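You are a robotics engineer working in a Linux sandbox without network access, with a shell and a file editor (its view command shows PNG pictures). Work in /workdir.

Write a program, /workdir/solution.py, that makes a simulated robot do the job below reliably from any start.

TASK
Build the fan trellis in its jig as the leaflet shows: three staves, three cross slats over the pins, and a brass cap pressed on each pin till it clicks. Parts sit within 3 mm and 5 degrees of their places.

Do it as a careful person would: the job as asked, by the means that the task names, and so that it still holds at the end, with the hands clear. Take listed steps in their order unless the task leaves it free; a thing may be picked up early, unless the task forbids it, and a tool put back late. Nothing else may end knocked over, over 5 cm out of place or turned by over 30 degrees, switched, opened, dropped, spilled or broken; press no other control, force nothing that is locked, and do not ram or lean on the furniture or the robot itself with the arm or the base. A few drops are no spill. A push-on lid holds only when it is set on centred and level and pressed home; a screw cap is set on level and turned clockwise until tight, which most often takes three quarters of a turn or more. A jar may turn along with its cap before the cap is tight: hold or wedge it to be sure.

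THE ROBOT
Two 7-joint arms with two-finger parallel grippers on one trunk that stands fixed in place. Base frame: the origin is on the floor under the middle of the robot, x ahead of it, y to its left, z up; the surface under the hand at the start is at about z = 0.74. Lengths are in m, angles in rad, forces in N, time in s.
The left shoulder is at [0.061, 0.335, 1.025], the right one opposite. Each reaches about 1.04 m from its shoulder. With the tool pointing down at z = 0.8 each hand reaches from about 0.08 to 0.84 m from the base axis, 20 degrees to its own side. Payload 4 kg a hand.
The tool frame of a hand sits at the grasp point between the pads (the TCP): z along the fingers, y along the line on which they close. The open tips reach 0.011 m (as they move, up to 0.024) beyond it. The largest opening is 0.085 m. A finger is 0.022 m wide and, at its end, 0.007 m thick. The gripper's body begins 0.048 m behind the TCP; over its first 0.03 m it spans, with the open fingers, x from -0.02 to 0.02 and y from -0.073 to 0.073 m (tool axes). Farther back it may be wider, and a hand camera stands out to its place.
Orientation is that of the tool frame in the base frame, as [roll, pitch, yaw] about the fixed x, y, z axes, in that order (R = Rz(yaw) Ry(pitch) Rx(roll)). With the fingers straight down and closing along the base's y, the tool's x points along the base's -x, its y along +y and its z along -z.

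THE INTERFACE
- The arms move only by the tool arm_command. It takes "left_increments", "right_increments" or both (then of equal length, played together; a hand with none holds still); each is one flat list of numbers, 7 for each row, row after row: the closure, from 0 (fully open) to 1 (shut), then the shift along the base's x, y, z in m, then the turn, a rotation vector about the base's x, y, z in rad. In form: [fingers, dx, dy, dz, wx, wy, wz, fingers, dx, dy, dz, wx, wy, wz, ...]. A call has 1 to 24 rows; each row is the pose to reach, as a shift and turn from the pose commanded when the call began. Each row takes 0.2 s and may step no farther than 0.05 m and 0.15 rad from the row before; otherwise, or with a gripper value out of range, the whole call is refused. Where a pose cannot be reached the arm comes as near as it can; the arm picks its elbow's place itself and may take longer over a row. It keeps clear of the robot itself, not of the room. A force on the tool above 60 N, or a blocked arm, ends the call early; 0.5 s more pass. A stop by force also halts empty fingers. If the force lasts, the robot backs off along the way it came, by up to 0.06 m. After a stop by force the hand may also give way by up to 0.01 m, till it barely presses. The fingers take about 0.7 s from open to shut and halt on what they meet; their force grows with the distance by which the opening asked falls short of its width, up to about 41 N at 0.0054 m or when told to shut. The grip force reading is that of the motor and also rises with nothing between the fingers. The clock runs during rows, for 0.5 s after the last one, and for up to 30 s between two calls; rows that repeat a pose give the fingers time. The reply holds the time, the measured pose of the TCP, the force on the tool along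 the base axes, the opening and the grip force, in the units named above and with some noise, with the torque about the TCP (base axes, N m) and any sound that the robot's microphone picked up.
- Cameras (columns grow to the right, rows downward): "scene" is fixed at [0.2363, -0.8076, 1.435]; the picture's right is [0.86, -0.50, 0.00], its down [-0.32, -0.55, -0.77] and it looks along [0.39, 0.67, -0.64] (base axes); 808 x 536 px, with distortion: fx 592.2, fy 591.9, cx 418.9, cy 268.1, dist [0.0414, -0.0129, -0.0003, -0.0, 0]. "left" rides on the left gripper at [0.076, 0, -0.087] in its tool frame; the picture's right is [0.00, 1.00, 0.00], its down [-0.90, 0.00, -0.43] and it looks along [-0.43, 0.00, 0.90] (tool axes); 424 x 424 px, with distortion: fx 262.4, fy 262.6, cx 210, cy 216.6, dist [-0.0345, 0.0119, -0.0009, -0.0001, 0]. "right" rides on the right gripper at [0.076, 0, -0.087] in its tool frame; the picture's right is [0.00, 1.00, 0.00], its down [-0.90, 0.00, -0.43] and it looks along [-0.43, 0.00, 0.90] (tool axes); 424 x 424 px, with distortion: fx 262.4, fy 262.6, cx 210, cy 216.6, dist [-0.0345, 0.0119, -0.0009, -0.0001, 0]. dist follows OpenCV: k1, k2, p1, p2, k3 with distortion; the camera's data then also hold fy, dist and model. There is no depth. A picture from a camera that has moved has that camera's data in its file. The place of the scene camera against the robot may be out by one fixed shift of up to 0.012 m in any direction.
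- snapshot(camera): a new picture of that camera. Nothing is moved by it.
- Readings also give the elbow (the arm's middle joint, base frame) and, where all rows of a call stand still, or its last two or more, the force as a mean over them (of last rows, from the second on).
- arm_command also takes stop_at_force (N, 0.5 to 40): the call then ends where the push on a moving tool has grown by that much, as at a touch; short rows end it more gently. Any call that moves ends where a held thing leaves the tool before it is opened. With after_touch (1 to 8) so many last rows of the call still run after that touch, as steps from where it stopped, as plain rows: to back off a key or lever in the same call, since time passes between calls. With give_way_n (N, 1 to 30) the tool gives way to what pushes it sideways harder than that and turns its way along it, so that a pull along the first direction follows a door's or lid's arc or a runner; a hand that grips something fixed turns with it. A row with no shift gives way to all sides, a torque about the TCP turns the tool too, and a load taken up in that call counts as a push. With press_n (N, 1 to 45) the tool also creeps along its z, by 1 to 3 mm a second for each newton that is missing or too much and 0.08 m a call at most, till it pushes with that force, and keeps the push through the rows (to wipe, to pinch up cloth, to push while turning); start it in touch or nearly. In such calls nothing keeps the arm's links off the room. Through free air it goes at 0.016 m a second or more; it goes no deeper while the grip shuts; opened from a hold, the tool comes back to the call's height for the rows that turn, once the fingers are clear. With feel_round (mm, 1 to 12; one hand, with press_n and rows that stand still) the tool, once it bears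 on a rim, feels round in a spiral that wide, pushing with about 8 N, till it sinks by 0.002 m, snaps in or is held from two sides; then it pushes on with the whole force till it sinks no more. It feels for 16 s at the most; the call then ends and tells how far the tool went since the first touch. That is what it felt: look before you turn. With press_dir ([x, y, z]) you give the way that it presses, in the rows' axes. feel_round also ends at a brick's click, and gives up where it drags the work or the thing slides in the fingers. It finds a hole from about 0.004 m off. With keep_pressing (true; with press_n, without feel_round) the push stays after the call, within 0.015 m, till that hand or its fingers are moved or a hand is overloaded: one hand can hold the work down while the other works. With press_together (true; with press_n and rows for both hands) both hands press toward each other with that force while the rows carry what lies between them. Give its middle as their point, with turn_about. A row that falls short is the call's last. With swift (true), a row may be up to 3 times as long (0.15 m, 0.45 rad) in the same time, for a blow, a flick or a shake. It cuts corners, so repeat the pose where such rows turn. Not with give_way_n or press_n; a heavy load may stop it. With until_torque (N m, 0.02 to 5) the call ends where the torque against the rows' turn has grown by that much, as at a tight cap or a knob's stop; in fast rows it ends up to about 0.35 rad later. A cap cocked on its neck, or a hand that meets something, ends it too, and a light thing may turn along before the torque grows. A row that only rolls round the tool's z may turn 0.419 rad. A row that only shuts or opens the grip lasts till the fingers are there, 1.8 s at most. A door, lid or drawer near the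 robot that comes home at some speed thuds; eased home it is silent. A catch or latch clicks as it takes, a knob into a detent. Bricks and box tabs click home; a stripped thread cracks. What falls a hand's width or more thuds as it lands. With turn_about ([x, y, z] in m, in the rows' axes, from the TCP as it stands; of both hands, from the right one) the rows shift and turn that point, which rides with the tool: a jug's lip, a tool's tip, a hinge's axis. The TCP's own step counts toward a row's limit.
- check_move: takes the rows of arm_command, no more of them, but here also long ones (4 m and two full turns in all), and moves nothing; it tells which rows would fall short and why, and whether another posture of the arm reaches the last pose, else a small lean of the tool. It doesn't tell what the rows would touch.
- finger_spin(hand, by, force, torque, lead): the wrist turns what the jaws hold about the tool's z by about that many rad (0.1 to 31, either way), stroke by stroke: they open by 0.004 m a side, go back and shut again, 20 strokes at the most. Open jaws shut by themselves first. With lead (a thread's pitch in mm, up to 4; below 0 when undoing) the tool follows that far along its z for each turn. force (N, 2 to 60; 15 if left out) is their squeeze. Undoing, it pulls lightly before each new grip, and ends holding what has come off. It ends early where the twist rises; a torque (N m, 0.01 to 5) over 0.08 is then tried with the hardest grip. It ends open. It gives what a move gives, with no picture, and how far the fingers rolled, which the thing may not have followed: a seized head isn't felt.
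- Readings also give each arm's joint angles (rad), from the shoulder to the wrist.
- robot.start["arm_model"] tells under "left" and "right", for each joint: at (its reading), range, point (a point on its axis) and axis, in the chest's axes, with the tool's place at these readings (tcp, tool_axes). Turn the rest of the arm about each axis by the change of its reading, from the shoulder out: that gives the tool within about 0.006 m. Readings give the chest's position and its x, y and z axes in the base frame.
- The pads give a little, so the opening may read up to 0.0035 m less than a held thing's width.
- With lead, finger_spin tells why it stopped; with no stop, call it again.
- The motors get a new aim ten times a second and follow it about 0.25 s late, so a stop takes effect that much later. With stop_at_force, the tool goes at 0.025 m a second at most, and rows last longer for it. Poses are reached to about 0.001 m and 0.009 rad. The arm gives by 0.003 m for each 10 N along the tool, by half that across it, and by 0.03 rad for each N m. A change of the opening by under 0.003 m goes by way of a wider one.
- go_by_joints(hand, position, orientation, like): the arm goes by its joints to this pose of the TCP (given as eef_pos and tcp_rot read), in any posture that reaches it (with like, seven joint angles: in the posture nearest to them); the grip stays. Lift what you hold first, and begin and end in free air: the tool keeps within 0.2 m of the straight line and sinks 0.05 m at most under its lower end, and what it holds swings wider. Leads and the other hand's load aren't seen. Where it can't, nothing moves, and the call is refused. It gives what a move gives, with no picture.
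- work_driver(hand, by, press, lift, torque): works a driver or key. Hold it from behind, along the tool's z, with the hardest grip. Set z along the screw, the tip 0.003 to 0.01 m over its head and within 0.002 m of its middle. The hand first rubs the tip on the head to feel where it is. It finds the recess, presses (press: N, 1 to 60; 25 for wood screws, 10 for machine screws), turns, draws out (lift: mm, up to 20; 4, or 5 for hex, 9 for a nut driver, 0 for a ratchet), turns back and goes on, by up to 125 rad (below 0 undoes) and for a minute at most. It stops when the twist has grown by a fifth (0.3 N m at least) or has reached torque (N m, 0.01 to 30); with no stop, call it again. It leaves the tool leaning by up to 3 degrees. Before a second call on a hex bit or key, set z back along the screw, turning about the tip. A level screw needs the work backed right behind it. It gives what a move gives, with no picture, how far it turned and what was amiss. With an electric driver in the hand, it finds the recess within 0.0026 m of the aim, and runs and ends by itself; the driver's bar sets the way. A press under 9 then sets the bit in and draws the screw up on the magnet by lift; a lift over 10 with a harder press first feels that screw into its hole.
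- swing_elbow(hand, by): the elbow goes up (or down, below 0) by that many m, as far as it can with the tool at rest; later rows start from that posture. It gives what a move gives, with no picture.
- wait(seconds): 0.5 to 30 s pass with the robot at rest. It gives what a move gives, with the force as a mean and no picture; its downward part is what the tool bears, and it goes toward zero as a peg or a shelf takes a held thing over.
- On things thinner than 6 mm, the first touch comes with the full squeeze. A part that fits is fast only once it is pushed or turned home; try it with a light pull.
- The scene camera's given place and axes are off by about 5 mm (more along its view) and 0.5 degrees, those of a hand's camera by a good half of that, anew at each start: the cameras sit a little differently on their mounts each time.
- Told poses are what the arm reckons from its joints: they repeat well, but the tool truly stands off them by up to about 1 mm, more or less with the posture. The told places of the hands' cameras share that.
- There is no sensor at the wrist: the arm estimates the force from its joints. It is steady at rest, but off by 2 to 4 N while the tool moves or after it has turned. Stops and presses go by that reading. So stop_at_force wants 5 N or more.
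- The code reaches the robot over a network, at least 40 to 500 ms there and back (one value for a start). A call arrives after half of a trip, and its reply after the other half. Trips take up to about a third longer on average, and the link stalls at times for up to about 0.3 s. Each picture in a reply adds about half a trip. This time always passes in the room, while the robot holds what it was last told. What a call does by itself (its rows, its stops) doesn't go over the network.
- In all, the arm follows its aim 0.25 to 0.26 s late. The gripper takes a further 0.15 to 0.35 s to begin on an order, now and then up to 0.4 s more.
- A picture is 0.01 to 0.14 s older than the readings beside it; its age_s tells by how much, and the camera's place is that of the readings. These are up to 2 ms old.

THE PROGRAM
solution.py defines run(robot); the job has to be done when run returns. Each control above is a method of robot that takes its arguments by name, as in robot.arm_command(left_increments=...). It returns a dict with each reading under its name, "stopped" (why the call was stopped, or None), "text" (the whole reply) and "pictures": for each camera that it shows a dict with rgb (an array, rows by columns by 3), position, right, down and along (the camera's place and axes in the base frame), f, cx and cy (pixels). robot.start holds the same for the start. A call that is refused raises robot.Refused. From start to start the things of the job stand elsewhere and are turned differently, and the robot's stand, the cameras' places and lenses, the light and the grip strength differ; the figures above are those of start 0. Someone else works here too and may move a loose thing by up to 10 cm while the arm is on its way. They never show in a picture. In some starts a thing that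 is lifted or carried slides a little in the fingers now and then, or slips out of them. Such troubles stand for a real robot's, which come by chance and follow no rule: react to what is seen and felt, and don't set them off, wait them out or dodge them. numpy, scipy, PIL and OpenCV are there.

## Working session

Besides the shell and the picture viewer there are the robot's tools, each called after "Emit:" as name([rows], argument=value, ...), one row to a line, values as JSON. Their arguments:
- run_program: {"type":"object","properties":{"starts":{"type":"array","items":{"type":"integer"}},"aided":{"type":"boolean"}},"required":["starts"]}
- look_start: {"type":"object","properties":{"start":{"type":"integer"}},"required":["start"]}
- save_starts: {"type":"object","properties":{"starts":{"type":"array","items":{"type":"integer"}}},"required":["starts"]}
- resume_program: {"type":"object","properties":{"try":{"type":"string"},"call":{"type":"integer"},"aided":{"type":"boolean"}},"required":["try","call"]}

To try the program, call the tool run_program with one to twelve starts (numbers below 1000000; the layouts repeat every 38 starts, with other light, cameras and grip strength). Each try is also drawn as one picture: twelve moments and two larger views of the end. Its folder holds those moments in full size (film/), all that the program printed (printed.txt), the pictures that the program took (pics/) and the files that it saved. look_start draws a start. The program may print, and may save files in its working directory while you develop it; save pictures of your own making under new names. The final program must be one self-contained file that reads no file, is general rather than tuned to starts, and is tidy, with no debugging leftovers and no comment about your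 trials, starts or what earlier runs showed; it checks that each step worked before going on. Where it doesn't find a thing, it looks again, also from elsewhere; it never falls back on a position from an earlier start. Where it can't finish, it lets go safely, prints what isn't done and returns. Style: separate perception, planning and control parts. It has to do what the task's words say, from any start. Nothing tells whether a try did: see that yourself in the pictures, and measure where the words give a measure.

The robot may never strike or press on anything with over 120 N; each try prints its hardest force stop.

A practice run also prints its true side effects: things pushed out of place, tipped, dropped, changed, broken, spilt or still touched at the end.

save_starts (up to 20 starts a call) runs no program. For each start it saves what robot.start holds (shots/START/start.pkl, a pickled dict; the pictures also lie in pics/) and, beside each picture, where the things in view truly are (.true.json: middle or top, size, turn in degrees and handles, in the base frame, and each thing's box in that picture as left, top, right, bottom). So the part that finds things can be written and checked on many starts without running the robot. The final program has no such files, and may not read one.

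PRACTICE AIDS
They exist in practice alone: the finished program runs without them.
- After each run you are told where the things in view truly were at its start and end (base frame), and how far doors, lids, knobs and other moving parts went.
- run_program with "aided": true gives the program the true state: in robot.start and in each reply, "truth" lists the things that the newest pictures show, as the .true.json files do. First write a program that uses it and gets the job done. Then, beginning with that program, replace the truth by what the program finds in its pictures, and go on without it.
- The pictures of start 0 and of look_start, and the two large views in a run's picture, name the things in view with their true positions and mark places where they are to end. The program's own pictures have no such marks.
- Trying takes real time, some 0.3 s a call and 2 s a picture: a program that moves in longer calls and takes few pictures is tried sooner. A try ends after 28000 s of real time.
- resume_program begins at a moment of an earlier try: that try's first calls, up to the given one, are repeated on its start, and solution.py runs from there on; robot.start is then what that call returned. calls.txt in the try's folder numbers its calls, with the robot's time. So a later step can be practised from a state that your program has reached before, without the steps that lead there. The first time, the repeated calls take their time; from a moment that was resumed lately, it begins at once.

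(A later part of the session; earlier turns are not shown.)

```bash
cd /workdir; cat src/20_geometry.py
```

```text
# ==================================================================================================
# GEOMETRY
# ==================================================================================================

MM = 1e-3
DEG = np.pi / 180
UP = np.array([0.0, 0.0, 1.0])


def rot(x=0.0, y=0.0, z=0.0):
    return cv2.Rodrigues(np.array([x, y, z], float))[0]


def rotvec(matrix):
    return Rotation.from_matrix(matrix).as_rotvec()


def frame(axes=np.eye(3), origin=(0.0, 0.0, 0.0)):
    pose = np.eye(4)
    pose[:3, :3], pose[:3, 3] = axes, origin
    return pose


def frame_of(axes, origin):
    """The pose with these three axes, which may be rounded."""
    return frame(Rotation.from_matrix(np.array(axes, float).T).as_matrix(), origin)


def shift(x=0.0, y=0.0, z=0.0):
    return frame(origin=(x, y, z))


def turn(x=0.0, y=0.0, z=0.0):
    return frame(rot(x, y, z))


def inverse(pose):
    return frame(pose[:3, :3].T, -pose[:3, :3].T @ pose[:3, 3])


def carry(pose, points):
    return np.asarray(points) @ pose[:3, :3].T + pose[:3, 3]


def offset(start, end):
    """Shift and rotation vector that lead from one pose to another, in the first one's axes."""
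    step = inverse(start) @ end
    return np.r_[step[:3, 3], rotvec(step[:3, :3])]


def nudged(pose, step):
    return pose @ frame(rot(*step[3:]), step[:3])


def heading_of(pose):
    return np.arctan2(pose[1, 0], pose[0, 0])


def norm(vectors):
    return np.sqrt(np.sum(np.square(vectors), axis=-1))


def unit(vectors):
    return vectors / np.maximum(norm(vectors), 1e-12)[..., None]


def swing(start, end):
    """Rotation vector of the shortest turn from one direction to another."""
    axis = np.cross(start, end)
    return unit(axis) * np.arctan2(norm(axis), start @ end)


def levelled(pose):
    """The pose rolled about its own x until its y is level."""
    across = unit(np.cross(UP, pose[:3, 0]))
    return frame_of([pose[:3, 0], across, np.cross(pose[:3, 0], across)], pose[:3, 3])


def box(xs, ys, zs):
    return np.array(list(itertools.product(xs, ys, zs)), float) * MM


def steps(reach, step):
    return np.arange(-reach, reach + step / 2, step)


def prism(outline, zs):
    return np.array([(x, y, z) for z in zs for x, y in outline], float) * MM


def lathe(profile, x=0.0, sides=20):
    """Points of a round thing about an upright axis, from (radius, height) pairs."""
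    angles = (np.arange(sides) + 0.5) * 2 * np.pi / sides
    return np.array([(x + r * np.cos(a), r * np.sin(a), z) for r, z in profile for a in angles]) * MM


def closed(line):
    return np.vstack([line, line[:1]])


def rectangle(x, y, z):
    return closed(prism([(x, y), (-x, y), (-x, -y), (x, -y)], (z,)))


class Solid:
    """A convex piece of a shape. One that is not `edged` hides things but is not looked for."""

    def __init__(self, points, material, edged=True):
        self.hull = ConvexHull(points)
        self.points, self.material, self.edged = points, material, edged
        self.planes = np.unique(self.hull.equations.round(6), axis=0)
        self.middle = (points.min(0) + points.max(0)) / 2
        self.radius = norm(points - self.middle).max()

    def creases(self):
        """Each edge's two ends and the normals of the two faces that meet there."""
        normals = self.hull.equations[:, :3]
        for face, neighbours in enumerate(self.hull.neighbors):
            for corner, other in enumerate(neighbours):
                if other > face and normals[face] @ normals[other] < 0.9999:
                    ends = self.points[np.delete(self.hull.simplices[face], corner)]
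                    yield ends[0], ends[1], normals[face], normals[other]

    def distance(self, points):
        """How far points lie outside the solid at least; negative inside."""
        return (points @ self.planes[:, :3].T + self.planes[:, 3]).max(-1)

    def entry(self, eye, rays):
        """How far each unit ray from the eye goes before it enters; infinite if it misses."""
        reach = np.full(len(rays), np.inf)
        centre = self.middle - eye
        near = np.flatnonzero(centre @ centre - (rays @ centre) ** 2 < self.radius ** 2)
        if len(near):
            slope = self.planes[:, :3] @ rays[near].T + 1e-15
            cross = -(self.planes[:, :3] @ eye + self.planes[:, 3])[:, None] / slope
            enter = np.where(slope < 0, cross, 0).max(0)
            leave = np.where(slope > 0, cross, np.inf).min(0)
            reach[near] = np.where(enter < leave, enter, np.inf)
        return reach


class Shape:
    """Convex solids and flat rims (of holes, of a plate), with sample points along all edges."""

    def __init__(self, name, solids, rims=(), spacing=2 * MM):
        self.name, self.solids = name, solids
        edges = [(a, b, m, n, m + n, solid.material, index)
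                 for index, solid in enumerate(solids) if solid.edged
                 for a, b, m, n in solid.creases()]
        edges += [(a, b, UP, -UP, np.cross(b - a, UP), material, -1)
                  for line, material in rims for a, b in zip(line, line[1:])]
        rows = []
        for a, b, m, n, outward, material, index in edges:
            length = norm(b - a)
            count = int(np.ceil(length / (spacing if length < 30 * MM else 2 * spacing)))
            points = a + np.outer((np.arange(count) + 0.5) / count, b - a)
            shared = np.r_[(b - a) / count, m, n, outward, material, index]
            rows.append(np.c_[points, np.tile(shared, (count, 1))])
        table = np.vstack(rows)
        self.samples, self.spans, self.faces_a, self.faces_b, self.outward = np.split(table[:, :15], 5, 1)
        self.materials, self.owners = table[:, 15].astype(int), table[:, 16].astype(int)
        self.corners = np.vstack([solid.points for solid in solids])
        self.half_length = self.corners[:, 0].max()


class Body:
    """A shape at a pose: in the base frame, on another body, or in the tool frame of a hand."""

    def __init__(self, shape, local, parent=None, hand=None):
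        self.shape, self.local, self.parent, self.hand = shape, local, parent, hand

    @property
    def pose(self):
        return self.parent.pose @ self.local if self.parent else self.local

    @property
    def place(self):
        return self.pose[:3, 3]


DARK, WHITE, GREEN, REDWOOD, PINE, BRASS, HOLLOW, CREASE = range(8)

TABLE_Z = 0.74
BOARD_Z = TABLE_Z + 9 * MM
JIG_Z = BOARD_Z + 12 * MM
FAN_ANGLE = 14 * DEG
PIN_XS = (-40, 40, 120)


def stave_slot(side):
    """Where the middle of a stave's bar lies in the jig; the jig's origin is on its top face."""
    return shift(-0.148, side * 0.02, 6 * MM) @ turn(z=side * FAN_ANGLE) @ shift(0.15)


def pin_place(side, row):
    return carry(stave_slot(side), (PIN_XS[row] * MM, 0, 0))[:2]


def make_jig():
    def block(length, inner):
        return np.vstack([box((-length / 2, length / 2), (inner, inner + 5.4), (-0.6, 3.7)),
                          box((-length / 2, length / 2), (inner + 2.3, inner + 5.4), (6.6,))])

    blocks = [(shift(x * MM) @ turn(z=angle), block(13, 7.6)) for x in (-91.3, 81.3) for angle in (0, np.pi)]
    blocks += [(turn(z=np.pi / 2), block(11.2, 151.4)), (turn(z=-np.pi / 2), block(13, 151.4))]
    solids = [Solid(box((-170, 170), (-115, 115), (-12, 0)), WHITE, edged=False)]
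    solids += [Solid(carry(stave_slot(side) @ shift(z=-6 * MM) @ pose, points), DARK)
               for side in (-1, 0, 1) for pose, points in blocks]
    return Shape("jig", solids, [(rectangle(169.8, 114.7, -1.5), WHITE)])


def stave_outline(end):
    return [(-150, -2), (-128, -7), (end, -7), (end, 7), (-128, 7), (-150, 2)]


def make_pin(x):
    return Solid(lathe([(2.6, 6), (2.6, 21.6), (1.4, 24)], x, 12), BRASS)


def make_pinned_stave():
    bar = Solid(prism(stave_outline(150), (-6, 6)), REDWOOD)
    return Shape("pinned stave", [bar] + [make_pin(x) for x in PIN_XS])


def make_notched_stave():
    cuts = [(x + 150) * np.cos(FAN_ANGLE) - 150 + side * 9.7 for x in PIN_XS for side in (-1, 1)] + [150]
    pieces = [prism(stave_outline(150), (-6, 6)), prism(stave_outline(cuts[0]), (5, 11))]
    pieces += [box(ends, (-7, 7), (5, 11)) for ends in zip(cuts[1::2], cuts[2::2])]
    rims = [(prism([(x, 6), (x, -6)], (11,)), CREASE) for x in cuts[:-1]]
    return Shape("notched stave", [Solid(piece, REDWOOD) for piece in pieces], rims)


def make_slat(row):
    hole = pin_place(1, row)[1] / MM
    outline = [(sx * (hole + x), sy * y) for x, y in ((14.2, 9), (16.9, 7.9), (18, 5.2))
               for sx in (-1, 1) for sy in (-1, 1)]
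    rims = [(closed(lathe([(4, z)], x, 16)), HOLLOW) for x in (-hole, hole) for z in (-4, 4)]
    name = ("short", "medium", "long")[row] + " slat"
    return Shape(name, [Solid(prism(outline, (-4, 4)), PINE)], rims)


def make_cap():
    profile = [(7.1, -7.5), (7.1, 4.5), (5, 6.2), (2.5, 7.2), (0.5, 7.5)]
    return Shape("cap", [Solid(lathe(profile), BRASS)], [(closed(lathe([(4, -7.5)])), HOLLOW)], 1.5 * MM)


def make_board():
    rails = [Solid(box((x - 5, x + 5), (-365, -205), (0, 8)), PINE) for x in (0, 85.3)]
    plate = Solid(box((-160, 160), (-420, 420), (-9, 0)), None, edged=False)
    return Shape("board", [plate] + rails, [(rectangle(159.5, 419.3, 0), GREEN)])


def make_backdrop():
    """The room behind the board that is left to the leaning leaflet and to what stands beside it."""
    slope = np.vstack([box((173, 500), (-425, 425), (-9,)), box((372, 500), (-425, 425), (275,))])
    corners = [box((212, 500), (side * 445, side * 700), (-9, 200)) for side in (-1, 1)]
    return Shape("backdrop", [Solid(points, WHITE) for points in [slope] + corners], spacing=0.1)


JIG, BOARD, BACKDROP, CAP = make_jig(), make_board(), make_backdrop(), make_cap()
PINNED, NOTCHED = make_pinned_stave(), make_notched_stave()
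STAVES = (NOTCHED, PINNED)
PIN = Shape("pin", [make_pin(0)], spacing=1 * MM)
SLATS = tuple(make_slat(row) for row in range(3))


@dataclass(frozen=True)
class Slot:
    """A place in the trellis: side -1, 0 or 1 of the fan, row 0, 1 or 2 from the staves' tips."""
    shape: Shape
    side: int = 0
    row: int = 0

    @property
    def local(self):
        if self.shape in STAVES:
            return stave_slot(self.side)
        if self.shape is CAP:
            return shift(*pin_place(self.side, self.row), 27.5 * MM)
        return shift(pin_place(1, self.row)[0], 0, 16 * MM) @ turn(z=np.pi / 2)

    def pins_down(self, other):
        """Whether a part in this slot keeps the part in the other one from leaving."""
        if self.shape is CAP and other.shape in SLATS:
            return self.row == other.row
        return self.shape in SLATS and other.shape in STAVES

    def __str__(self):
        where = f" of the {SLATS[self.row].name}" if self.shape is CAP else ""
        return ("", "left ", "right ")[self.side] + self.shape.name + where


LEAFLET = ([Slot(NOTCHED)],
           [Slot(PINNED, side) for side in (1, -1)],
           [Slot(SLATS[row], 0, row) for row in range(3)],
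           [Slot(CAP, side, row) for side in (1, -1) for row in range(3)])
SLOTS = [slot for step in LEAFLET for slot in step]

FULL_GAP = 0.085
CAMERA_MOUNT = frame(rot(y=-25.5 * DEG) @ rot(z=np.pi / 2), (0.0763, 0.0, -0.0872))


def tip_reach(gap):
    """How far the finger tips stand beyond the TCP; the fingers swing on links as they open."""
    return 0.024 - 0.0572 + np.sqrt(0.0572 ** 2 - (gap / 2 - 0.0055) ** 2)


@lru_cache(maxsize=None)
def make_gripper(gap):
    """The gripper in its tool frame: two pads with true edges, then roomy hulls for the rest."""
    y, tip = gap / 2 / MM, tip_reach(gap) / MM
    rounding = [(11, 37.5), (11, 5.5), (10.3, 2.7), (8.2, 0.6), (5.5, -0.1)]
    pad = np.vstack([box((-x, x), (y + 0.1, y + 6.4), (tip - z,)) for x, z in rounding])
    back = np.vstack([box((-7.5, 7.5), (y + 4, y + 12), (tip - 7,)),
                      box((-7.5, 7.5), (y + 4, y + 13), (tip - 40,))])
    knuckle = np.vstack([box((-12, 12), (y + 1, y + 15), (tip - 37,)),
                         box((-18, 18), (y, y + 15), (tip - 60,)),
                         box((-18, 18), (6, 21), (-82,))])
    link = np.vstack([box((-12, 12), (y + 10, y + 30), (tip - 44,)),
                      box((-12, 12), (y + 10, y + 46), (tip - 75, tip - 90))])
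    sides = [[points * (1, sign, 1) for sign in (-1, 1)] for points in (pad, back, knuckle, link)]
    solids = [Solid(points, DARK) for points in sides[0]]
    solids += [Solid(points, DARK, edged=False) for pair in sides[1:] for points in pair]
    palm = np.vstack([box((-15, 15), (-24, 24), (-52,)), box((-38, 38), (-30, 30), (-80,))])
    return Shape("gripper", solids + [Solid(palm, DARK, edged=False)])
```

```bash
cd /workdir; sed -n 250,607p src/40_detect.py
```

```text
    """The match and the cap, upright, lying or upside down, that best explain what is at a place."""
    ball = Body(CAP, shift(*place))
    shove(views, ball, box(steps(12, 1), steps(12, 1), steps(10, 2)), others)
    found = []
    for tilt, count in ((0, 1), (90, 16), (150, 8), (180, 1)):
        guesses = [Body(CAP, ball.pose @ turn(z=2 * np.pi * k / count) @ turn(y=tilt * DEG)) for k in range(count)]
        found.append(best_guess(views, guesses, box(*[steps(3, 1)] * 3), slack(3, (4, 4, 0.01)), others, (3, 2, 2), 3))
    return max(found, key=lambda pair: pair[0].evidence() + 12 * (pair is found[0]))


def overlap(body, other):
    """Whether two parts claim much the same room, so that they cannot both be there."""
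    axis = np.outer(np.linspace(-0.9, 0.9, 19), (body.shape.half_length, 0, 0))
    inside = other.shape.solids[0].distance(carry(inverse(other.pose) @ body.pose, axis)) < 1 * MM
    return other.shape not in (JIG, BOARD) and inside.mean() > 0.2


def behind_board(place, known):
    return any(body.shape is BOARD and carry(inverse(body.pose), place)[0] > 0.155 for body in known)


def plainest(found, known, most):
    """The best borne out of some (evidence, body) pairs, each thing once."""
    chosen = []
    for _, body in sorted(found, key=lambda pair: -pair[0]):
        if not any(overlap(body, other) for other in known + chosen):
            chosen.append(body)
    return chosen[:most]


def lined_up(pose, stave):
    """Whether the x axis of a pose at z = 0 runs right under a stave."""
    stretch = box((-40, 40), (0,), (0,)) + stave.place[2] * UP
    return np.abs(carry(inverse(stave.pose) @ pose, stretch)[:, 1:]).max() < 8 * MM


def find_staves(top, views, known, most):
    """Long, reddish bars that are not known yet, as staves."""
    bar = [(rectangle(150, 5, 0), 1.0)]
    bar += [(rectangle(150, 2, 0) + (0, side * 15 * MM, 0), -0.3) for side in (-1, 1)]
    bar += [(rectangle(8, 5, 0) + (side * 160 * MM, 0, 0), -0.05) for side in (-1, 1)]
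    peaks = top.peaks([(top.redwood, bar)], np.arange(0, 180, 2) * DEG, apart=(0.2, 0.012))
    found = []
    for score, pose in itertools.islice(peaks, 10):
        taken = any(lined_up(pose, body) for body in known + [stave for _, stave in found] if body.shape in STAVES)
        if score > 0.25 and len(found) <= most and not taken and not behind_board(pose[:3, 3], known):
            guess = laid(PINNED, pose[:3, 3], heading_of(pose), known)
            match, stave = identify_stave(showing(views, guess), guess, STAVES, known, 50)
            trace("stave?", score, match.share(), telling(match, views), stave)
            if match.share() > 0.35 and score + match.share() > 0.95:
                found.append((score + match.share() + telling(match, views) / 300, stave))
    return plainest(found, known, most)


def spots(view, image, diameter, least, heights):
    """Strengths and places of round bright spots of about this diameter, at the heights that a function gives."""
    sigma = 0.3 * diameter * view.focal[0] / (view.eye[2, 3] - JIG_Z)
    response = cv2.GaussianBlur(image, (0, 0), sigma) - cv2.GaussianBlur(image, (0, 0), 2.5 * sigma)
    rows, columns = np.nonzero((response > least) & (response >= cv2.dilate(response, np.ones((7, 7)))))
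    pixels = np.c_[columns, rows].astype(float)
    keep = view.shows(pixels)
    if not keep.any():
        return []
    rays = np.c_[(pixels[keep] - view.centre) / view.focal, np.ones(keep.sum())]
    for _ in range(3):
        rays[:, :2] += (pixels[keep] - view.pixels(rays)) / view.focal
    rays, eye = rays @ view.eye[:3, :3].T, view.eye[:3, 3]
    places = eye + rays * ((JIG_Z - eye[2]) / np.minimum(rays[:, 2:], -0.1))
    places = eye + rays * ((heights(places) - eye[2])[:, None] / np.minimum(rays[:, 2:], -0.1))
    cells = (places[:, :2] - TopView.CORNER) / TopView.CELL
    within = np.all((cells > 0) & (cells < TopView.SIZE), 1)
    return list(zip(response[rows, columns][keep][within], places[within]))


def distinct(found, apart):
    """The strongest of some spots (strength, place, ...), one for each cluster."""
    chosen = []
    for spot in sorted(found, key=lambda spot: -spot[0]):
        if all(norm(spot[1][:2] - other[1][:2]) > apart for other in chosen):
            chosen.append(spot)
    return chosen


def find_hole_pairs(views, known):
    """Pairs of dark spots in an even, lighter ring: their places, and the places they were seen from."""
    def ringed(view, place):
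        ring = np.vstack([place, place + lathe([(6.5, 0)], sides=10)])
        light = view.sample(view.project(ring)[None])[0, :, LIGHT]
        return np.sort(light[1:])[1] - light[0] > 0.2 and np.ptp(np.sort(light[1:])[2:]) < 0.45

    groups = []
    for view in views:
        dark = spots(view, -view.colours[..., LIGHT], 7 * MM, 0.12, lambda places: np.full(len(places), JIG_Z))
        holes = [(strength, place, view.eye[:3, 3]) for strength, place in dark
                 if ringed(view, place) and not behind_board(place, known)]
        groups.append(distinct(holes, 3 * MM)[:12])
    groups.append(distinct(itertools.chain(*groups), 8 * MM)[:30])
    return [(np.array([a[1], b[1]]), np.array([a[2], b[2]]))
            for holes in groups for a, b in itertools.combinations(holes, 2)]


def slat_evidence(match):
    """How well a slat is borne out by its holes or else by its whole outline; 0 if it is not."""
    slat, along = match.bodies[0], match.local[:, 0]
    ends = [along * side > slat.shape.half_length - 13 * MM for side in (-1, 1)]
    holes = [(along * side > 0) & (match.material == HOLLOW) for side in (-1, 1)]
    worst_hole, worst_end = min(map(match.share, holes)), min(map(match.evidence, ends))
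    trace("slat?", match.share(), match.seen(), *map(match.share, holes), *map(match.evidence, ends), slat)
    by_holes = min(match.share() - 0.15, worst_hole) > 0.33 and worst_end > -8
    by_outline = match.share() > 0.65 and worst_end > 6
    return max(0.3 * match.evidence() + sum(map(match.evidence, ends + holes)), 1) * (by_holes or by_outline)


def find_slat(views, shape, pairs, known):
    """A list of the one slat, or of none, that has two holes the right way apart."""
    spacing = 2 * pin_place(1, SLATS.index(shape))[1]

    def guess(holes, eyes):
        for _ in range(3):
            slat = laid(shape, holes.mean(0), np.arctan2(*(holes[1] - holes[0])[1::-1]), known)
            heights = carry(slat.pose, [(side * spacing / 2, 0, 4 * MM) for side in (-1, 1)])[:, 2:]
            holes = eyes + (holes - eyes) * (heights - eyes[:, 2:]) / (holes - eyes)[:, 2:]
        sight = unit(slat.place - eyes.mean(0))
        shifts = np.outer(steps(20, 2) * MM, sight)[:, None] + box(steps(2, 1), steps(2, 1), (0,))
        return shove(showing(views, slat), slat, np.vstack(shifts), known), slat

    guesses = [guess(holes, eyes) for holes, eyes in pairs if abs(norm(holes[1] - holes[0]) / spacing - 1) < 0.13]
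    matches = [refine(showing(views, slat), slat, slack((4, 4, 3), (1, 3, 3)), known, (5, 3, 2, 2))
               for slat in plainest(guesses, known, 5)]
    found = [(slat_evidence(match), match.bodies[0]) for match in matches]
    return plainest([pair for pair in found if pair[0] > 0], known, 1)


def find_tipped_slat(top, views, shape, known):
    """The same for a slat that hides its holes, from pale bars on the board or the jig."""
    pine = np.clip(top.known - top.green - top.white - top.dark, 0, 1)
    for body in known:
        for solid in (solid for solid in body.shape.solids if solid.material in (PINE, REDWOOD)):
            cells = (carry(body.pose, solid.points)[:, :2] - top.CORNER) / top.CELL
            cv2.fillConvexPoly(pine, cv2.convexHull(cells[:, ::-1].round().astype(np.int32)), 0.2)
    half = shape.half_length / MM
    bar = [(rectangle(half, 4, 0), 1.0)]
    bar += [(rectangle(half, 2, 0) + (0, side * 17 * MM, 0), -0.5) for side in (-1, 1)]
    bar += [(rectangle(6, 5, 0) + (side * (half + 10) * MM, 0, 0), -0.1) for side in (-1, 1)]
    peaks = top.peaks([(pine, bar)], np.arange(0, 180, 3) * DEG, apart=(0.1, 0.012))
    found = []
    for _, pose in itertools.islice((peak for peak in peaks if not behind_board(peak[1][:3, 3], known)), 3):
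        guess = laid(shape, pose[:3, 3], heading_of(pose), known)
        match, slat = identify_slat(showing(views, guess), guess, known)
        found.append((slat_evidence(match), slat))
    return plainest([pair for pair in found if pair[0] > 0], known, 1)


def find_caps(views, known):
    """Brass spots that are no pins and no known caps, as upright caps, the plainest first."""
    glints = [spot for view in views for spot in spots(
        view, view.colours[..., GOLD] - 0.7 * np.maximum(view.colours[..., RED], 0), 15 * MM, 0.13,
        lambda p: resting_z(p, known) + 7.5 * MM)]

    def distance(place, materials):
        return min((solid.distance(carry(inverse(body.pose), place)) for body in known
                    for solid in body.shape.solids if solid.material in materials), default=1)

    found = []
    for _, place in distinct(glints, 9 * MM)[:50]:
        cap = Body(CAP, shift(*place))
        near, shifts = showing(views, cap), box(steps(8, 1), steps(8, 1), (0,))
        shifts[:, 2] = resting_z(place + shifts, known) + 7.5 * MM - place[2]
        shove(near, cap, shifts, known)
        share = refine(near, cap, slack((4, 4, 2), 0.1), known, (2, 2)).share()
        doubt = 0.2 * (distance(cap.place, (PINE, REDWOOD)) < 12 * MM) + 0.25 * behind_board(cap.place, known)
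        if share - doubt > 0.28 and distance(cap.place - 6 * MM * UP, (BRASS,)) > 5 * MM:
            found.append((share - doubt, cap))
    return plainest(found, known, 12)


class Bench:
    """What is known to lie on the table: board, jig, the parts built in by slot, the loose parts."""

    def __init__(self):
        self.board = self.jig = None
        self.built, self.loose = {}, []

    def bodies(self, but=None):
        return [body for body in (self.board, self.jig, *self.built.values(), *self.loose) if body and body is not but]

    def find_fixtures(self, top, views, load=None):
        """Finds the board and the jig; tells whether both are known now."""
        self.board = self.board or find_board(top, views)
        pose = find_jig(top, views, self.built.values(), [load] if load else [])
        if pose is not None:
            self.jig = self.jig or Body(JIG, pose)
            self.jig.local = pose
        return self.board is not None and pose is not None

    def empty_slots(self):
        return [slot for slot in SLOTS if slot not in self.built]

    def open_slots(self):
        """The empty slots of the first step of the leaflet that is not done."""
        empty = ([slot for slot in step if slot not in self.built] for step in LEAFLET)
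        return next(filter(None, empty), [])

    def wanted(self, shapes):
        """Those of some shapes that are not all built in yet."""
        return [shape for shape in shapes if any(slot.shape is shape for slot in self.empty_slots())]

    def unseen_slats(self):
        return [shape for shape in SLATS if all(body.shape is not shape for body in self.bodies())]

    def find_parts(self, top, views):
        """Checks what is built in, and finds all loose parts anew."""
        self.loose = []
        refine(views, self.board, slack((10, 10, 0.01), (0.001, 0.001, 1)), self.bodies())
        self.review(views)
        for slot in self.open_slots():
            part = Body(slot.shape, self.seat(slot))
            match = refine(showing(views, part), part, slack((1, 1, 4), (0.3, 3, 0.5)), self.bodies(), (4, 2, 2))
            if match.share() > 0.55:
                self.loose.append(part)
        pairs = find_hole_pairs(views, self.bodies())
        for shape in self.unseen_slats():
            self.loose += find_slat(views, shape, pairs, self.bodies())
        missing = 3 - sum(body.shape in STAVES for body in self.bodies())
        self.loose += find_staves(top, views, self.bodies(), missing) if missing else []
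        for shape in self.unseen_slats():
            self.loose += find_tipped_slat(top, views, shape, self.bodies())
        self.loose += find_caps(views, self.bodies())

    def review(self, views):
        """Strikes off, from the top down, the built-in parts that the views do not bear out."""
        for slot in reversed(SLOTS):
            part = self.built.get(slot)
            if part is None or any(other.pins_down(slot) for other in self.built):
                continue
            copy = Body(part.shape, part.pose)
            match = refine(showing(views, part), copy, slack(1, 0.2), self.bodies(part), (3, 2))
            trace("review", match.share(), str(slot)) if match.share() < 0.6 else 0
            if match.evidence(par=0.38) < 0:
                del self.built[slot]

    def identify(self, views, part):
        """Finds out from close views just how a loose part lies; tells whether it is there."""
        others = self.bodies(part)
        if part.shape is CAP:
            match, found = identify_cap(views, part.place, others)
            if any(overlap(found, other) for other in others if other.shape is not CAP):
                return False
        else:
            match, found = (identify_slat(views, part, others) if part.shape in SLATS
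                            else identify_stave(views, part, self.wanted(STAVES), others, 20))
            if propped(found, others):
                match, found = best_roll(views, match, found, others)
        return self._accept(part, found, match)

    def confirm(self, views, part, least=0.45):
        """Whether the newest view shows a part where it was thought to be; its pose gains by the views."""
        found = Body(part.shape, part.pose)
        match = refine(views, found, slack(3, (0.3, 1.5, 1.5)), self.bodies(part), (4, 2, 2))
        return self._accept(part, found, match, least)

    @staticmethod
    def _accept(part, found, match, least=0.42):
        trace("accept", found.shape.name, match.share(), match.share(match.newest), match.seen(match.newest), found)
        if match.share() < least or match.evidence(match.newest, par=least - 0.07) < -3:
            return False
        part.shape, part.local = found.shape, found.pose
        return True

    def ground(self, part):
        """Corrects a part's height by what it rests on; a cap is never sunk into what is under its middle."""
        points, below = carry(part.pose, part.shape.samples), self.bodies(part)
        hover = (points[:, 2] - resting_z(points, below)).min()
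        if not -2.5 * MM < hover < 3.5 * MM:
            sunk = points[:, 2].min() - resting_z(part.place[None], below)[0]
            hover = sunk if part.shape is CAP and -6 * MM < sunk < 0 else 0
        part.local = shift(z=-hover) @ part.local

    def track(self, views, load=None):
        """Fits the jig and what lies in it to close views; tells whether the newest bears that out."""
        jig, before = self.jig, self.jig.local
        others = self.bodies() + ([load] if load else [])
        parts = [part for part in self.built.values() if part.shape is not CAP]
        loose = {part: (part.local, slack((0.7, 0.4, 0.005), (0.002, 0.002, 0.15))) for part in parts}
        shove(views[-1:], jig, box(steps(9, 1), steps(9, 1), (0,)), others)
        match = fit(views, [jig] + parts, {jig: (jig.local, slack((3, 3, 1.5), 1)), **loose}, others)
        trace("track", match.share(), match.share(match.newest), match.share(match.newest & match.of(jig)), match.seen(match.newest & match.of(jig)), jig)
        if match.share(match.newest) > 0.55 and match.share(match.newest & match.of(jig)) > 0.36:
            return True
        jig.local = before
        for part, (local, _) in loose.items():
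            part.local = local
        return False

    def track_load(self, views, load, gripped):
        """Fits how a part sits in the fingers; tells whether the views bear that out.

        It sits much as it was `gripped`, unless it has slid down the fingers and tipped between them.
        """
        others, grip = self.bodies(), Body(None, np.eye(4), hand=load.hand)
        held = Body(load.shape, gripped, grip, load.hand)
        pitches, along, down = ((0,), 2, 6) if load.shape is CAP else (steps(27, 1.5), 8, 10)
        guesses = [Body(load.shape, turn(y=pitch * DEG) @ gripped, hand=load.hand) for pitch in pitches]
        shifts = box(steps(along, 0.5), (0,), steps(down, 0.5) + 2 * down / 3)
        likeliest = max(guesses, key=lambda guess: shove(views[-1:], guess, shifts, others))
        grip.local = likeliest.local @ inverse(gripped)
        wider = 1 if load.shape is CAP else np.clip(norm(likeliest.place - gripped[:3, 3]) / (2 * MM), 1, 3)
        firm = slack((2, 0.3, 0.6), 0.3)
        slid = slack((1.5 if load.shape in STAVES else 0.6, 0.3, 2), (0.3, 3, 0.3)) * (wider, 1, wider, 1, wider, 1)
        for give in (firm, slid) if load.shape is CAP else (slid,):
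            match = fit(views, [held], {grip: (np.eye(4), give)}, others, (5, 3, 2, 2))
            if grip.local[0, 3] < 1.5 * MM:
                break
        # Between the fingers, the shiny cap's outline shows it a little too far from the camera.
        load.local = shift(x=0.5 * MM * (load.shape is CAP)) @ held.pose
        trace("load", match.share(), match.seen(), offset(np.eye(4), grip.local) / slack(1, 1), Body(load.shape, views[-1].told @ load.local))
        return match.share(match.newest) > 0.35

    def find_pin(self, views, slot, load):
        """The seat of a cap by close views of its pin, or None if they show no bare pin."""
        others = self.bodies(self.built[Slot(PINNED, slot.side)]) + [load]
        cap, pin = Body(CAP, self.seat(slot)), Body(PIN, self.seat(slot) @ shift(z=-21.5 * MM))
        capped = refine(views, cap, slack((1, 1, 2), 2), others, (4, 2, 2)).share()
        bare = refine(views, pin, slack((1.5, 1.5, 0.5), 0.01), others, (3, 2, 2)).share()
        trace("pin", bare, capped, offset(self.seat(slot), pin.pose @ shift(z=21.5 * MM))[:3] / MM)
        return pin.pose @ shift(z=21.5 * MM) if bare > max(capped, 0.28) else None

    def seat(self, slot):
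        """The pose that a part is to take, suited to how the staves have come to lie."""
        def pin(side):
            return carry(self.built[Slot(PINNED, side)].local, (PIN_XS[slot.row] * MM, 0, 20 * MM))[:2]

        local = slot.local
        if slot.shape is CAP:
            local[:2, 3] = pin(slot.side)
        elif slot.shape in SLATS:
            x, y = (pin(1) + pin(-1)) / 2
            notch = local[0, 3] + self.built[Slot(NOTCHED)].local[0, 3] - stave_slot(0)[0, 3]
            local[:2, 3] = np.clip(notch, x - 1.2 * MM, x + 1.2 * MM), y
        return self.jig.pose @ local

    def sits_in(self, part, slot):
        miss = inverse(self.seat(slot)) @ part.pose
        trace("sits", miss[:3, 3] / MM, rotvec(miss[:3, :3]) / DEG) if norm(miss[:3, 3]) < 0.03 else 0
        if slot.shape is CAP:
            return norm(miss[:2, 3]) < 3 * MM and abs(miss[2, 3]) < 7 * MM and miss[2, 2] > 0.9
        ends = np.outer((-1, 1), (part.shape.half_length, 0, 0))
        either_way = np.sign(miss[0, 0]) if slot.shape in SLATS else 1
        upright = abs(miss[2, 2]) if slot.shape in SLATS else miss[2, 2]
        return upright > np.cos(6 * DEG) and np.abs(carry(miss, ends * either_way) - ends).max() < 2.7 * MM

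    def build_in(self, part, slot):
        self.loose.remove(part)
        local = slot.local
        local[:2, 3] = carry(inverse(self.jig.pose), self.seat(slot)[:3, 3] if slot.shape is CAP else part.place)[:2]
        self.built[slot] = Body(part.shape, local, self.jig)
```

```bash
cd /workdir; grep -n "^def \|^class " src/50_plan.py; sed -n '/^class Room/,/^def plan_route/p' src/50_plan.py | head -90; sed -n '/^def plan_touch/,$p' src/50_plan.py; cat dev/ed.py; cat dev/wrap.py; cat dev/x_tilt.py; cat dev/t42.py; cat dev/t38.py
```

```text
8:def pointing_down(heading, lean=0.0):
13:class Chain:
84:def hand_points(gap):
95:class Room:
125:def glide(start, end, step, long_way=False):
137:def at_hub(chain, pose, straight=False):
146:def plan_route(chain, joints, start, goal, points, room, pace):
180:def viewing(target, distance, heading, lean, above_middle=0.15):
186:def plan_overviews(chain, places, room):
199:def plan_view(chain, start, target, distance, slant, earlier, room):
219:def plan_aiming(chain, hover, shape, room):
234:def turned(pose, count):
239:class Lie:
269:class Grasp:
284:def holds_of(lie, height):
299:def flanks_of(points):
306:def grasps_of(lie):
330:class Transfer:
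341:def swept_points(opening, width):
347:def cheapest(chain, frames, costs, grasp, room, bound=np.inf):
366:def plan_transfer(arms, lie, ends, room):
383:def seatings(seat, shape):
388:def free_spots(bench, shape, but=None):
412:def spot_costs(places, start, shape):
417:def settings_down(lie, tip, spots, costs):
428:def plan_regrasp(arms, bench, part, slot, shunned):
458:def plan_touch(arms, place, room):
468:def plan_drag(part, towards, room):
481:def meetings(lie, room):
488:def plan_handover(giver, taker, room):
class Room:
    """The solids that a hand and its load have to keep clear of."""

    ENOUGH = 12 * MM
    NEAREST_X = 0.19
    # Heights are known better than places, so room above a level face counts several times.
    ABOVE = 4

    def __init__(self, bench, but=None):
        bodies = bench.bodies(but) + ([Body(BACKDROP, bench.board.pose)] if bench.board else [])
        self.planes, spans = [], []
        for body in bodies:
            for solid in body.shape.solids:
                planes, corners = solid.planes @ inverse(body.pose), carry(body.pose, solid.points)
                self.planes.append(planes * np.where(planes[:, 2:3] > 0.98, self.ABOVE, 1))
                spans.append((corners.min(0) - self.ENOUGH, corners.max(0) + self.ENOUGH))
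        self.lows, self.highs = np.reshape(spans, (-1, 2, 3)).transpose(1, 0, 2)
        tops = [carry(b.pose, b.shape.corners)[:, 2].max() for b in bodies if b.shape is not BACKDROP]
        self.travel_z = max(tops + [JIG_Z + 30 * MM]) + 18 * MM

    def clearance(self, points):
        least = min(self.ENOUGH, self.ABOVE * (points[:, 2].min() - TABLE_Z), points[:, 0].min() - self.NEAREST_X)
        for index in np.flatnonzero(np.all((self.highs > points.min(0)) & (self.lows < points.max(0)), 1)):
            near = points[np.all((points > self.lows[index]) & (points < self.highs[index]), 1)]
            if len(near):
                planes = self.planes[index]
                least = min(least, (near @ planes[:, :3].T + planes[:, 3]).max(1).min())
        return least


def glide(start, end, step, long_way=False):
    """Poses a row apart from start to end; the turn is about the upright as far as it can be."""
    change = end[:3, :3] @ start[:3, :3].T
    twist = np.arctan2(change[1, 0] - change[0, 1], change[0, 0] + change[1, 1])
    tilt = rotvec(rot(z=-twist) @ change)
    twist -= np.copysign(2 * np.pi, twist) * long_way
    way = end[:3, 3] - start[:3, 3]
    count = int(max(norm(way) / step, np.hypot(twist, norm(tilt)) / 0.135)) + 1
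    return [frame(rot(z=twist * t) @ rot(*tilt * t) @ start[:3, :3], start[:3, 3] + way * t)
            for t in np.arange(1, count + 1) / count]


def at_hub(chain, pose, straight=False):
    """The pose moved to where the arm can turn its hand freely, with the wrist wound as before."""
    if straight:
        pose = frame(rot(*swing(pose[:3, 2], -UP)) @ pose[:3, :3], pose[:3, 3])
    hand = chain.hand_length / 2 * pose[:3, 2]
    swivel = rot(z=chain.azimuth(chain.hub) - chain.azimuth(pose[:3, 3] - hand))
    return frame(swivel @ pose[:3, :3], chain.hub + swivel @ hand * (1, 1, 0))


def plan_route(chain, joints, start, goal, points, room, pace):
def plan_touch(arms, place, room):
    """The arm, and its pose, with the tips of its shut fingers on a place from above; or None."""
    options = []
    for arm, lean in itertools.product(arms, (0, 0.3, -0.3)):
        tips = Grasp(0, frame(pointing_down(0, lean), 6 * MM * abs(lean) * UP) @ shift(z=-tip_reach(0)), 0, 0)
        cost, end = cheapest(arm.chain, turned(shift(*place), 24), 30 * abs(lean), tips, room)
        options += [] if end is None else [(cost, arm, end @ tips.tool)]
    return min(options, key=lambda option: option[0])[1:] if options else None


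def plan_drag(part, towards, room):
    """A short, level way that takes a part farthest from the things round it."""
    points = carry(part.pose, part.shape.samples) * (1, 1, 0) + (part.place[2] + 1 * MM) * UP
    tall = np.vstack([points, points + 6 * MM * UP])
    ways = [length * MM * pose[:3, 0] for length in (8, 15, 25) for pose in turned(np.eye(4), 16)]

    def worth(way):
        narrowest = min(room.clearance(tall + share * way) for share in (0.25, 0.5, 0.75))
        return room.clearance(tall + way) + 5 * min(narrowest, 0) - 0.03 * norm(part.place + way - towards)

    return max(ways, key=worth)


def meetings(lie, room):
    """Frames between the arms in which one hand can pass a long part to the other, a side further round."""
    halfway = turn(*rotvec(lie.tip[:3, :3]) / 2)
    return np.array([shift(x, 0, room.travel_z + 0.03) @ turn(z=heading) @ halfway
                     for x in (0.5, 0.58) for heading in (0, np.pi)])


def plan_handover(giver, taker, room):
    """The giver's frame, and the Lie, grasp and frame in which the taker gets the part; or None."""
    lie = Lie(Body(giver.lie.shape, giver.lie.tip @ giver.lie.local))
    grasps = sorted(grasps_of(lie), key=lambda grasp: grasp.cost)
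    bound, best = np.inf, None
    for held in meetings(giver.lie, room):
        tool, taken = held @ giver.grasp.tool, held @ inverse(giver.lie.tip)
        if held[1, 2] * giver.chain.side < 0 or giver.chain.posture(tool) is None:
            continue
        hand = cKDTree(carry(tool, hand_points(giver.grasp.opening)))
        for grasp in grasps:
            cost, start = cheapest(taker.chain, taken[None], grasp.cost + giver.chain.strain(tool), grasp, room, bound)
            if start is not None:
                apart, _ = hand.query(carry(taken @ grasp.tool, hand_points(grasp.opening)))
                if apart.min() > 20 * MM:
                    bound, best = cost, (held, lie, grasp, taken)
    trace("handover", bound, best and (best[2].tool[:3, 3] / MM, np.arccos(-best[2].tool[2, 2]) / DEG))
    return best

class F:
    def __init__(s,k):
        import glob;s.p=glob.glob(f'/workdir/src/{k}*')[0];s.s=open(s.p).read()
    def __enter__(s):return s
    def __exit__(s,t,*a):
        if t is None:open(s.p,'w').write(s.s)
    def r(s,a,b):
        assert s.s.count(a)==1,(s.s.count(a),a);s.s=s.s.replace(a,b)
    def span(s,a,b,new):
        assert s.s.count(a)==1,(s.s.count(a),a);i=s.s.index(a);j=s.s.index(b,i+1) if b else len(s.s);s.s=s.s[:i]+new+s.s[j:]
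"""Development only: records every call for offline replay; the program never sees the truth."""
import pickle,time,sys,traceback,numpy as np
DROPS=[0,0]
class Logged:
    def __init__(s,robot,path='calls.pkl'):
        s._r=robot;s.Refused=robot.Refused;s._f=open(path,'wb');s.start=dict(robot.start)
        s._log('start',{},dict(s.start));s.truth=s.start.pop('truth',None) or [];s.t=0;s.n=0;s.armed=False;s.p,s.left=DROPS[:2];s.only=(DROPS+[''])[2];s.shape='';s.rng=np.random.default_rng()
    def _log(s,*a): pickle.dump(a,s._f);s._f.flush()
    def inject(s,kw):
        k=[k for k in kw if 'incre' in k][0];R=np.reshape(kw[k],(-1,7)).copy()
        armed,s.armed=s.armed,len(R)==1 and R[0,0]==1
        if armed and len(R)>6 and R[-1,3]>.01 and s.rng.random()<s.p and s.left>0 and s.only in s.shape:
            i=s.rng.integers(2,len(R)-2);R[i:,0]=.5;kw[k]=R[:i+3].ravel().tolist();s.left-=1;return k
    def __getattr__(s,name):
        def call(**kw):
            s.n+=1;inj=name=='arm_command' and s.inject(kw)
            try: r=getattr(s._r,name)(**kw)
            except s.Refused as e: s._log(name,kw,str(e));raise
            if inj:r=s._r.arm_command(**{inj:[1,0,0,0,0,0,0]});r['stopped']='INJECTED DROP'
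            s._log(name,kw,r);s.t=r.get('time',s.t)
            if name=='snapshot':s.truth=r.get('truth') or []
            elif name!='arm_command':s.trace('JOINTS')
            if r.get('heard') and r['heard']!='snap':s.trace('HEARD',r['heard'])
            return {k:v for k,v in r.items() if k!='truth'}
        return call
def fmt(x,T):
    if hasattr(x,'shape') and hasattr(x,'local'):
        k=x.shape.name.split()[0];c=[t for t in T if k in t['name']];P=x.pose
        p=(P@[0,0,{'pinned':.009,'notched':.0025,'jig':-.0025}.get(k,0),1])[:3];tl=np.degrees(np.arccos(np.clip(P[2,2],-1,1)))
        if not c: return f'<{k} {fmt(p*1e3,T)} t{tl:.0f}>'
        t=min(c,key=lambda t:np.linalg.norm(p-t['centre']));e=(p-t['centre'])*1e3
        if np.abs(e).max()>15:return f'<{k} NONE {fmt(p*1e3,T)}>'
        return f"<{k} e{fmt(e,T)} t{tl:.0f}/{t['tilt']}>"
    if isinstance(x,np.ndarray):return '['+' '.join('%.1f'%v for v in x.ravel())+']'
    if isinstance(x,(float,np.floating)):return '%.3g'%x if abs(x)<.1 or abs(x)>10 else '%.2f'%x
    if isinstance(x,tuple):return ' '.join(fmt(v,T) for v in x)
    return str(x)
def wrap(run,G,path='calls.pkl',log='log.txt'):
    def run2(robot):
        r=Logged(robot,path);f=open(log,'w')
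        def trace(*a):print(f'[{r.n} {r.t:.0f}s]',fmt(a,r.truth),file=f,flush=True)
        def say(*a):trace('SAY',*a);print(f'[{r.n}]',*a)
        hook(G,r);G['print']=say;G['trace']=r.trace=trace
        try: run(r)
        except Exception: say(traceback.format_exc()[-500:])
    return run2
def calls(path):
    out=[]
    with open(path,'rb') as f:
        while True:
            try: out.append(pickle.load(f))
            except EOFError: return out
def hook(G,r,path='eps.pkl'):
    """records the arguments of the bench's perception calls"""
    f=open(path,'wb');V=G['View'];vi=V.__init__
    def init(s,*a):vi(s,*a);s.n=r.n
    V.__init__=init
    A=G['Arm'];ag=A.grip
    def grip(s,lie,g):r.shape=lie.shape.name;return ag(s,lie,g)
    A.grip=grip
    def pk(x,B):
        if isinstance(x,V):return ('view',x.n,x.camera.hand,x.camera.local,x.camera.references,x.told,x.gap)
        if isinstance(x,G['Body']):return ('body',x.shape.name,x.pose,x.hand,B.loose.index(x) if x in B.loose else None)
        if isinstance(x,G['Slot']):return ('slot',x.shape.name,x.side,x.row)
        if isinstance(x,list):return [pk(y,B) for y in x]
        return None if isinstance(x,G['TopView']) else x
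    def w(name,fn):
        def g(B,*a,**k):
            st=dict(board=B.board and B.board.local,jig=B.jig and B.jig.local,built=[(pk(s,B),b.local) for s,b in B.built.items()],loose=[(b.shape.name,b.pose) for b in B.loose])
            pickle.dump((name,r.n,st,pk(list(a),B)),f);f.flush();return fn(B,*a,**k)
        return g
    for name in ('identify','confirm','track','track_load','find_parts','find_fixtures','find_pin','find_near'):
        if hasattr(G['Bench'],name):setattr(G['Bench'],name,w(name,getattr(G['Bench'],name)))
def ROLL(r):
    import os
    on=int(abs(r.start['left_eef_pos'][0])*1e4)%2==0
    if on:r.p=0;r.left=3
    return on

_set_on_pin, _n = Job.set_on_pin, [0]
def set_on_pin(self, arm, seat):
    _n[0] += 1
    ahead = unit((seat @ arm.grasp.tool)[:3, 0] * (1, 1, 0))
    e = (-3.9, -2.8, 1.7, -3.2, -3.5, 1.4)[_n[0] % 6] * MM if _n[0] <= 7 else 0
    arm.load.local = shift(*-e * (ahead @ arm.pose[:3, :3])) @ arm.load.local
    trace("MISAIM", e / MM)
    return _set_on_pin(self, arm, seat)
Job.set_on_pin = set_on_pin
# press curves: travel (mm) and force per step
exec(open('/workdir/dev/v.py').read())
import re
for r in runs(sys.argv[1]):
    C=calls(rundir(r)+'/calls.pkl');L=open(rundir(r)+'/log.txt').read().split('\n')
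    for i,l in enumerate(L):
        if '] press' in l and '] grip' in L[i-1]:
            a,b=(int(re.match(r'\[(\d+)',x)[1]) for x in (L[i-1],l));h=[k for k in C[b][1] if 'incr' in k][0].split('_')[0]
            g=lambda n,k:C[n][2][h+k]
            print(r,'lean %3.0f grip %2.0f'%(np.arccos(-Rotation.from_euler('xyz',g(a,'_tcp_rot')).as_matrix()[2,2])/DEG,g(a,'_finger_force')),' '.join('%.1f/%.0f%s'%((g(a,'_eef_pos')[2]-g(n,'_eef_pos')[2])/MM,g(n,'_force')[2]-g(a,'_force')[2],(C[n][2].get('heard') or '')[:1])+(' |' if n==b else '') for n in range(a+1,b+3)))
# all sounds of each try, and the caps' heights over their slats in the last picture's truth
exec(open('/workdir/dev/v.py').read())
for r in runs(sys.argv[1]):
    C=calls(rundir(r)+'/calls.pkl');S=[(c[0][0],c[2]['heard']) for c in C if isinstance(c[2],dict) and c[2].get('heard')]
    T=max([c[2].get('truth') or [] for c in C if c[0]=='snapshot'][-3:],key=len);caps=np.array([t['centre'] for t in T if 'cap' in t['name']]);res=''
    if len(caps)==6:
        A=np.c_[caps[:,:2],np.ones(6)];res=np.round((caps[:,2]-A@np.linalg.lstsq(A,caps[:,2],rcond=None)[0])/MM,1).max()
    print(r,' '.join(('' if k=='a' else k+':')+{'snap':'s'}.get(h,h) for k,h in S),res)
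```

```bash
cd /workdir; ls runs | tail -30; cat runs/034_start221/printed.txt; sed -n 205,235p runs/034_start221/calls.txt | cut -c1-220
```

```text
026_start210
026_start211
027_start203
028_start203
029_start203
030_start203
031_start203
032_start162
032_start165
032_start170
032_start203
033_start163
033_start166
033_start172
033_start203
034_start212
034_start213
034_start214
034_start215
034_start216
034_start217
034_start218
034_start219
034_start220
034_start221
034_start222
034_start241
035_start221
036_start221
037_start221
left cap of the short slat: the pin is not bare
left cap of the short slat: the pin is not bare
left cap of the short slat: the pin is not bare
left cap of the short slat: the pin is not bare
left cap of the short slat: the pin is not bare
left cap of the short slat: the pin is not bare
left cap of the short slat: the pin is not bare
left cap of the short slat: the pin is not bare
left cap of the short slat: the pin is not bare
The trellis is built, and all six caps have clicked home.
205 369.9 s arm_command
206 371.1 s arm_command
207 375.1 s arm_command
208 375.3 s snapshot
209 377.6 s arm_command
210 377.7 s snapshot
211 379.4 s arm_command
212 380.5 s arm_command
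213 381.6 s arm_command
214 382.6 s arm_command
215 383.6 s arm_command
216 385.2 s arm_command
217 386.4 s arm_command
218 387.9 s arm_command
219 389.2 s arm_command
220 390.5 s arm_command
221 391.7 s arm_command
222 392.9 s arm_command
223 394.1 s arm_command
224 395.3 s arm_command
225 396.7 s arm_command
226 397.9 s arm_command
227 399.6 s arm_command
228 402.8 s arm_command
229 402.9 s snapshot
230 407.1 s arm_command
231 407.2 s snapshot
232 412.3 s arm_command
233 415.1 s arm_command
234 415.2 s snapshot
235 421.0 s arm_command
```

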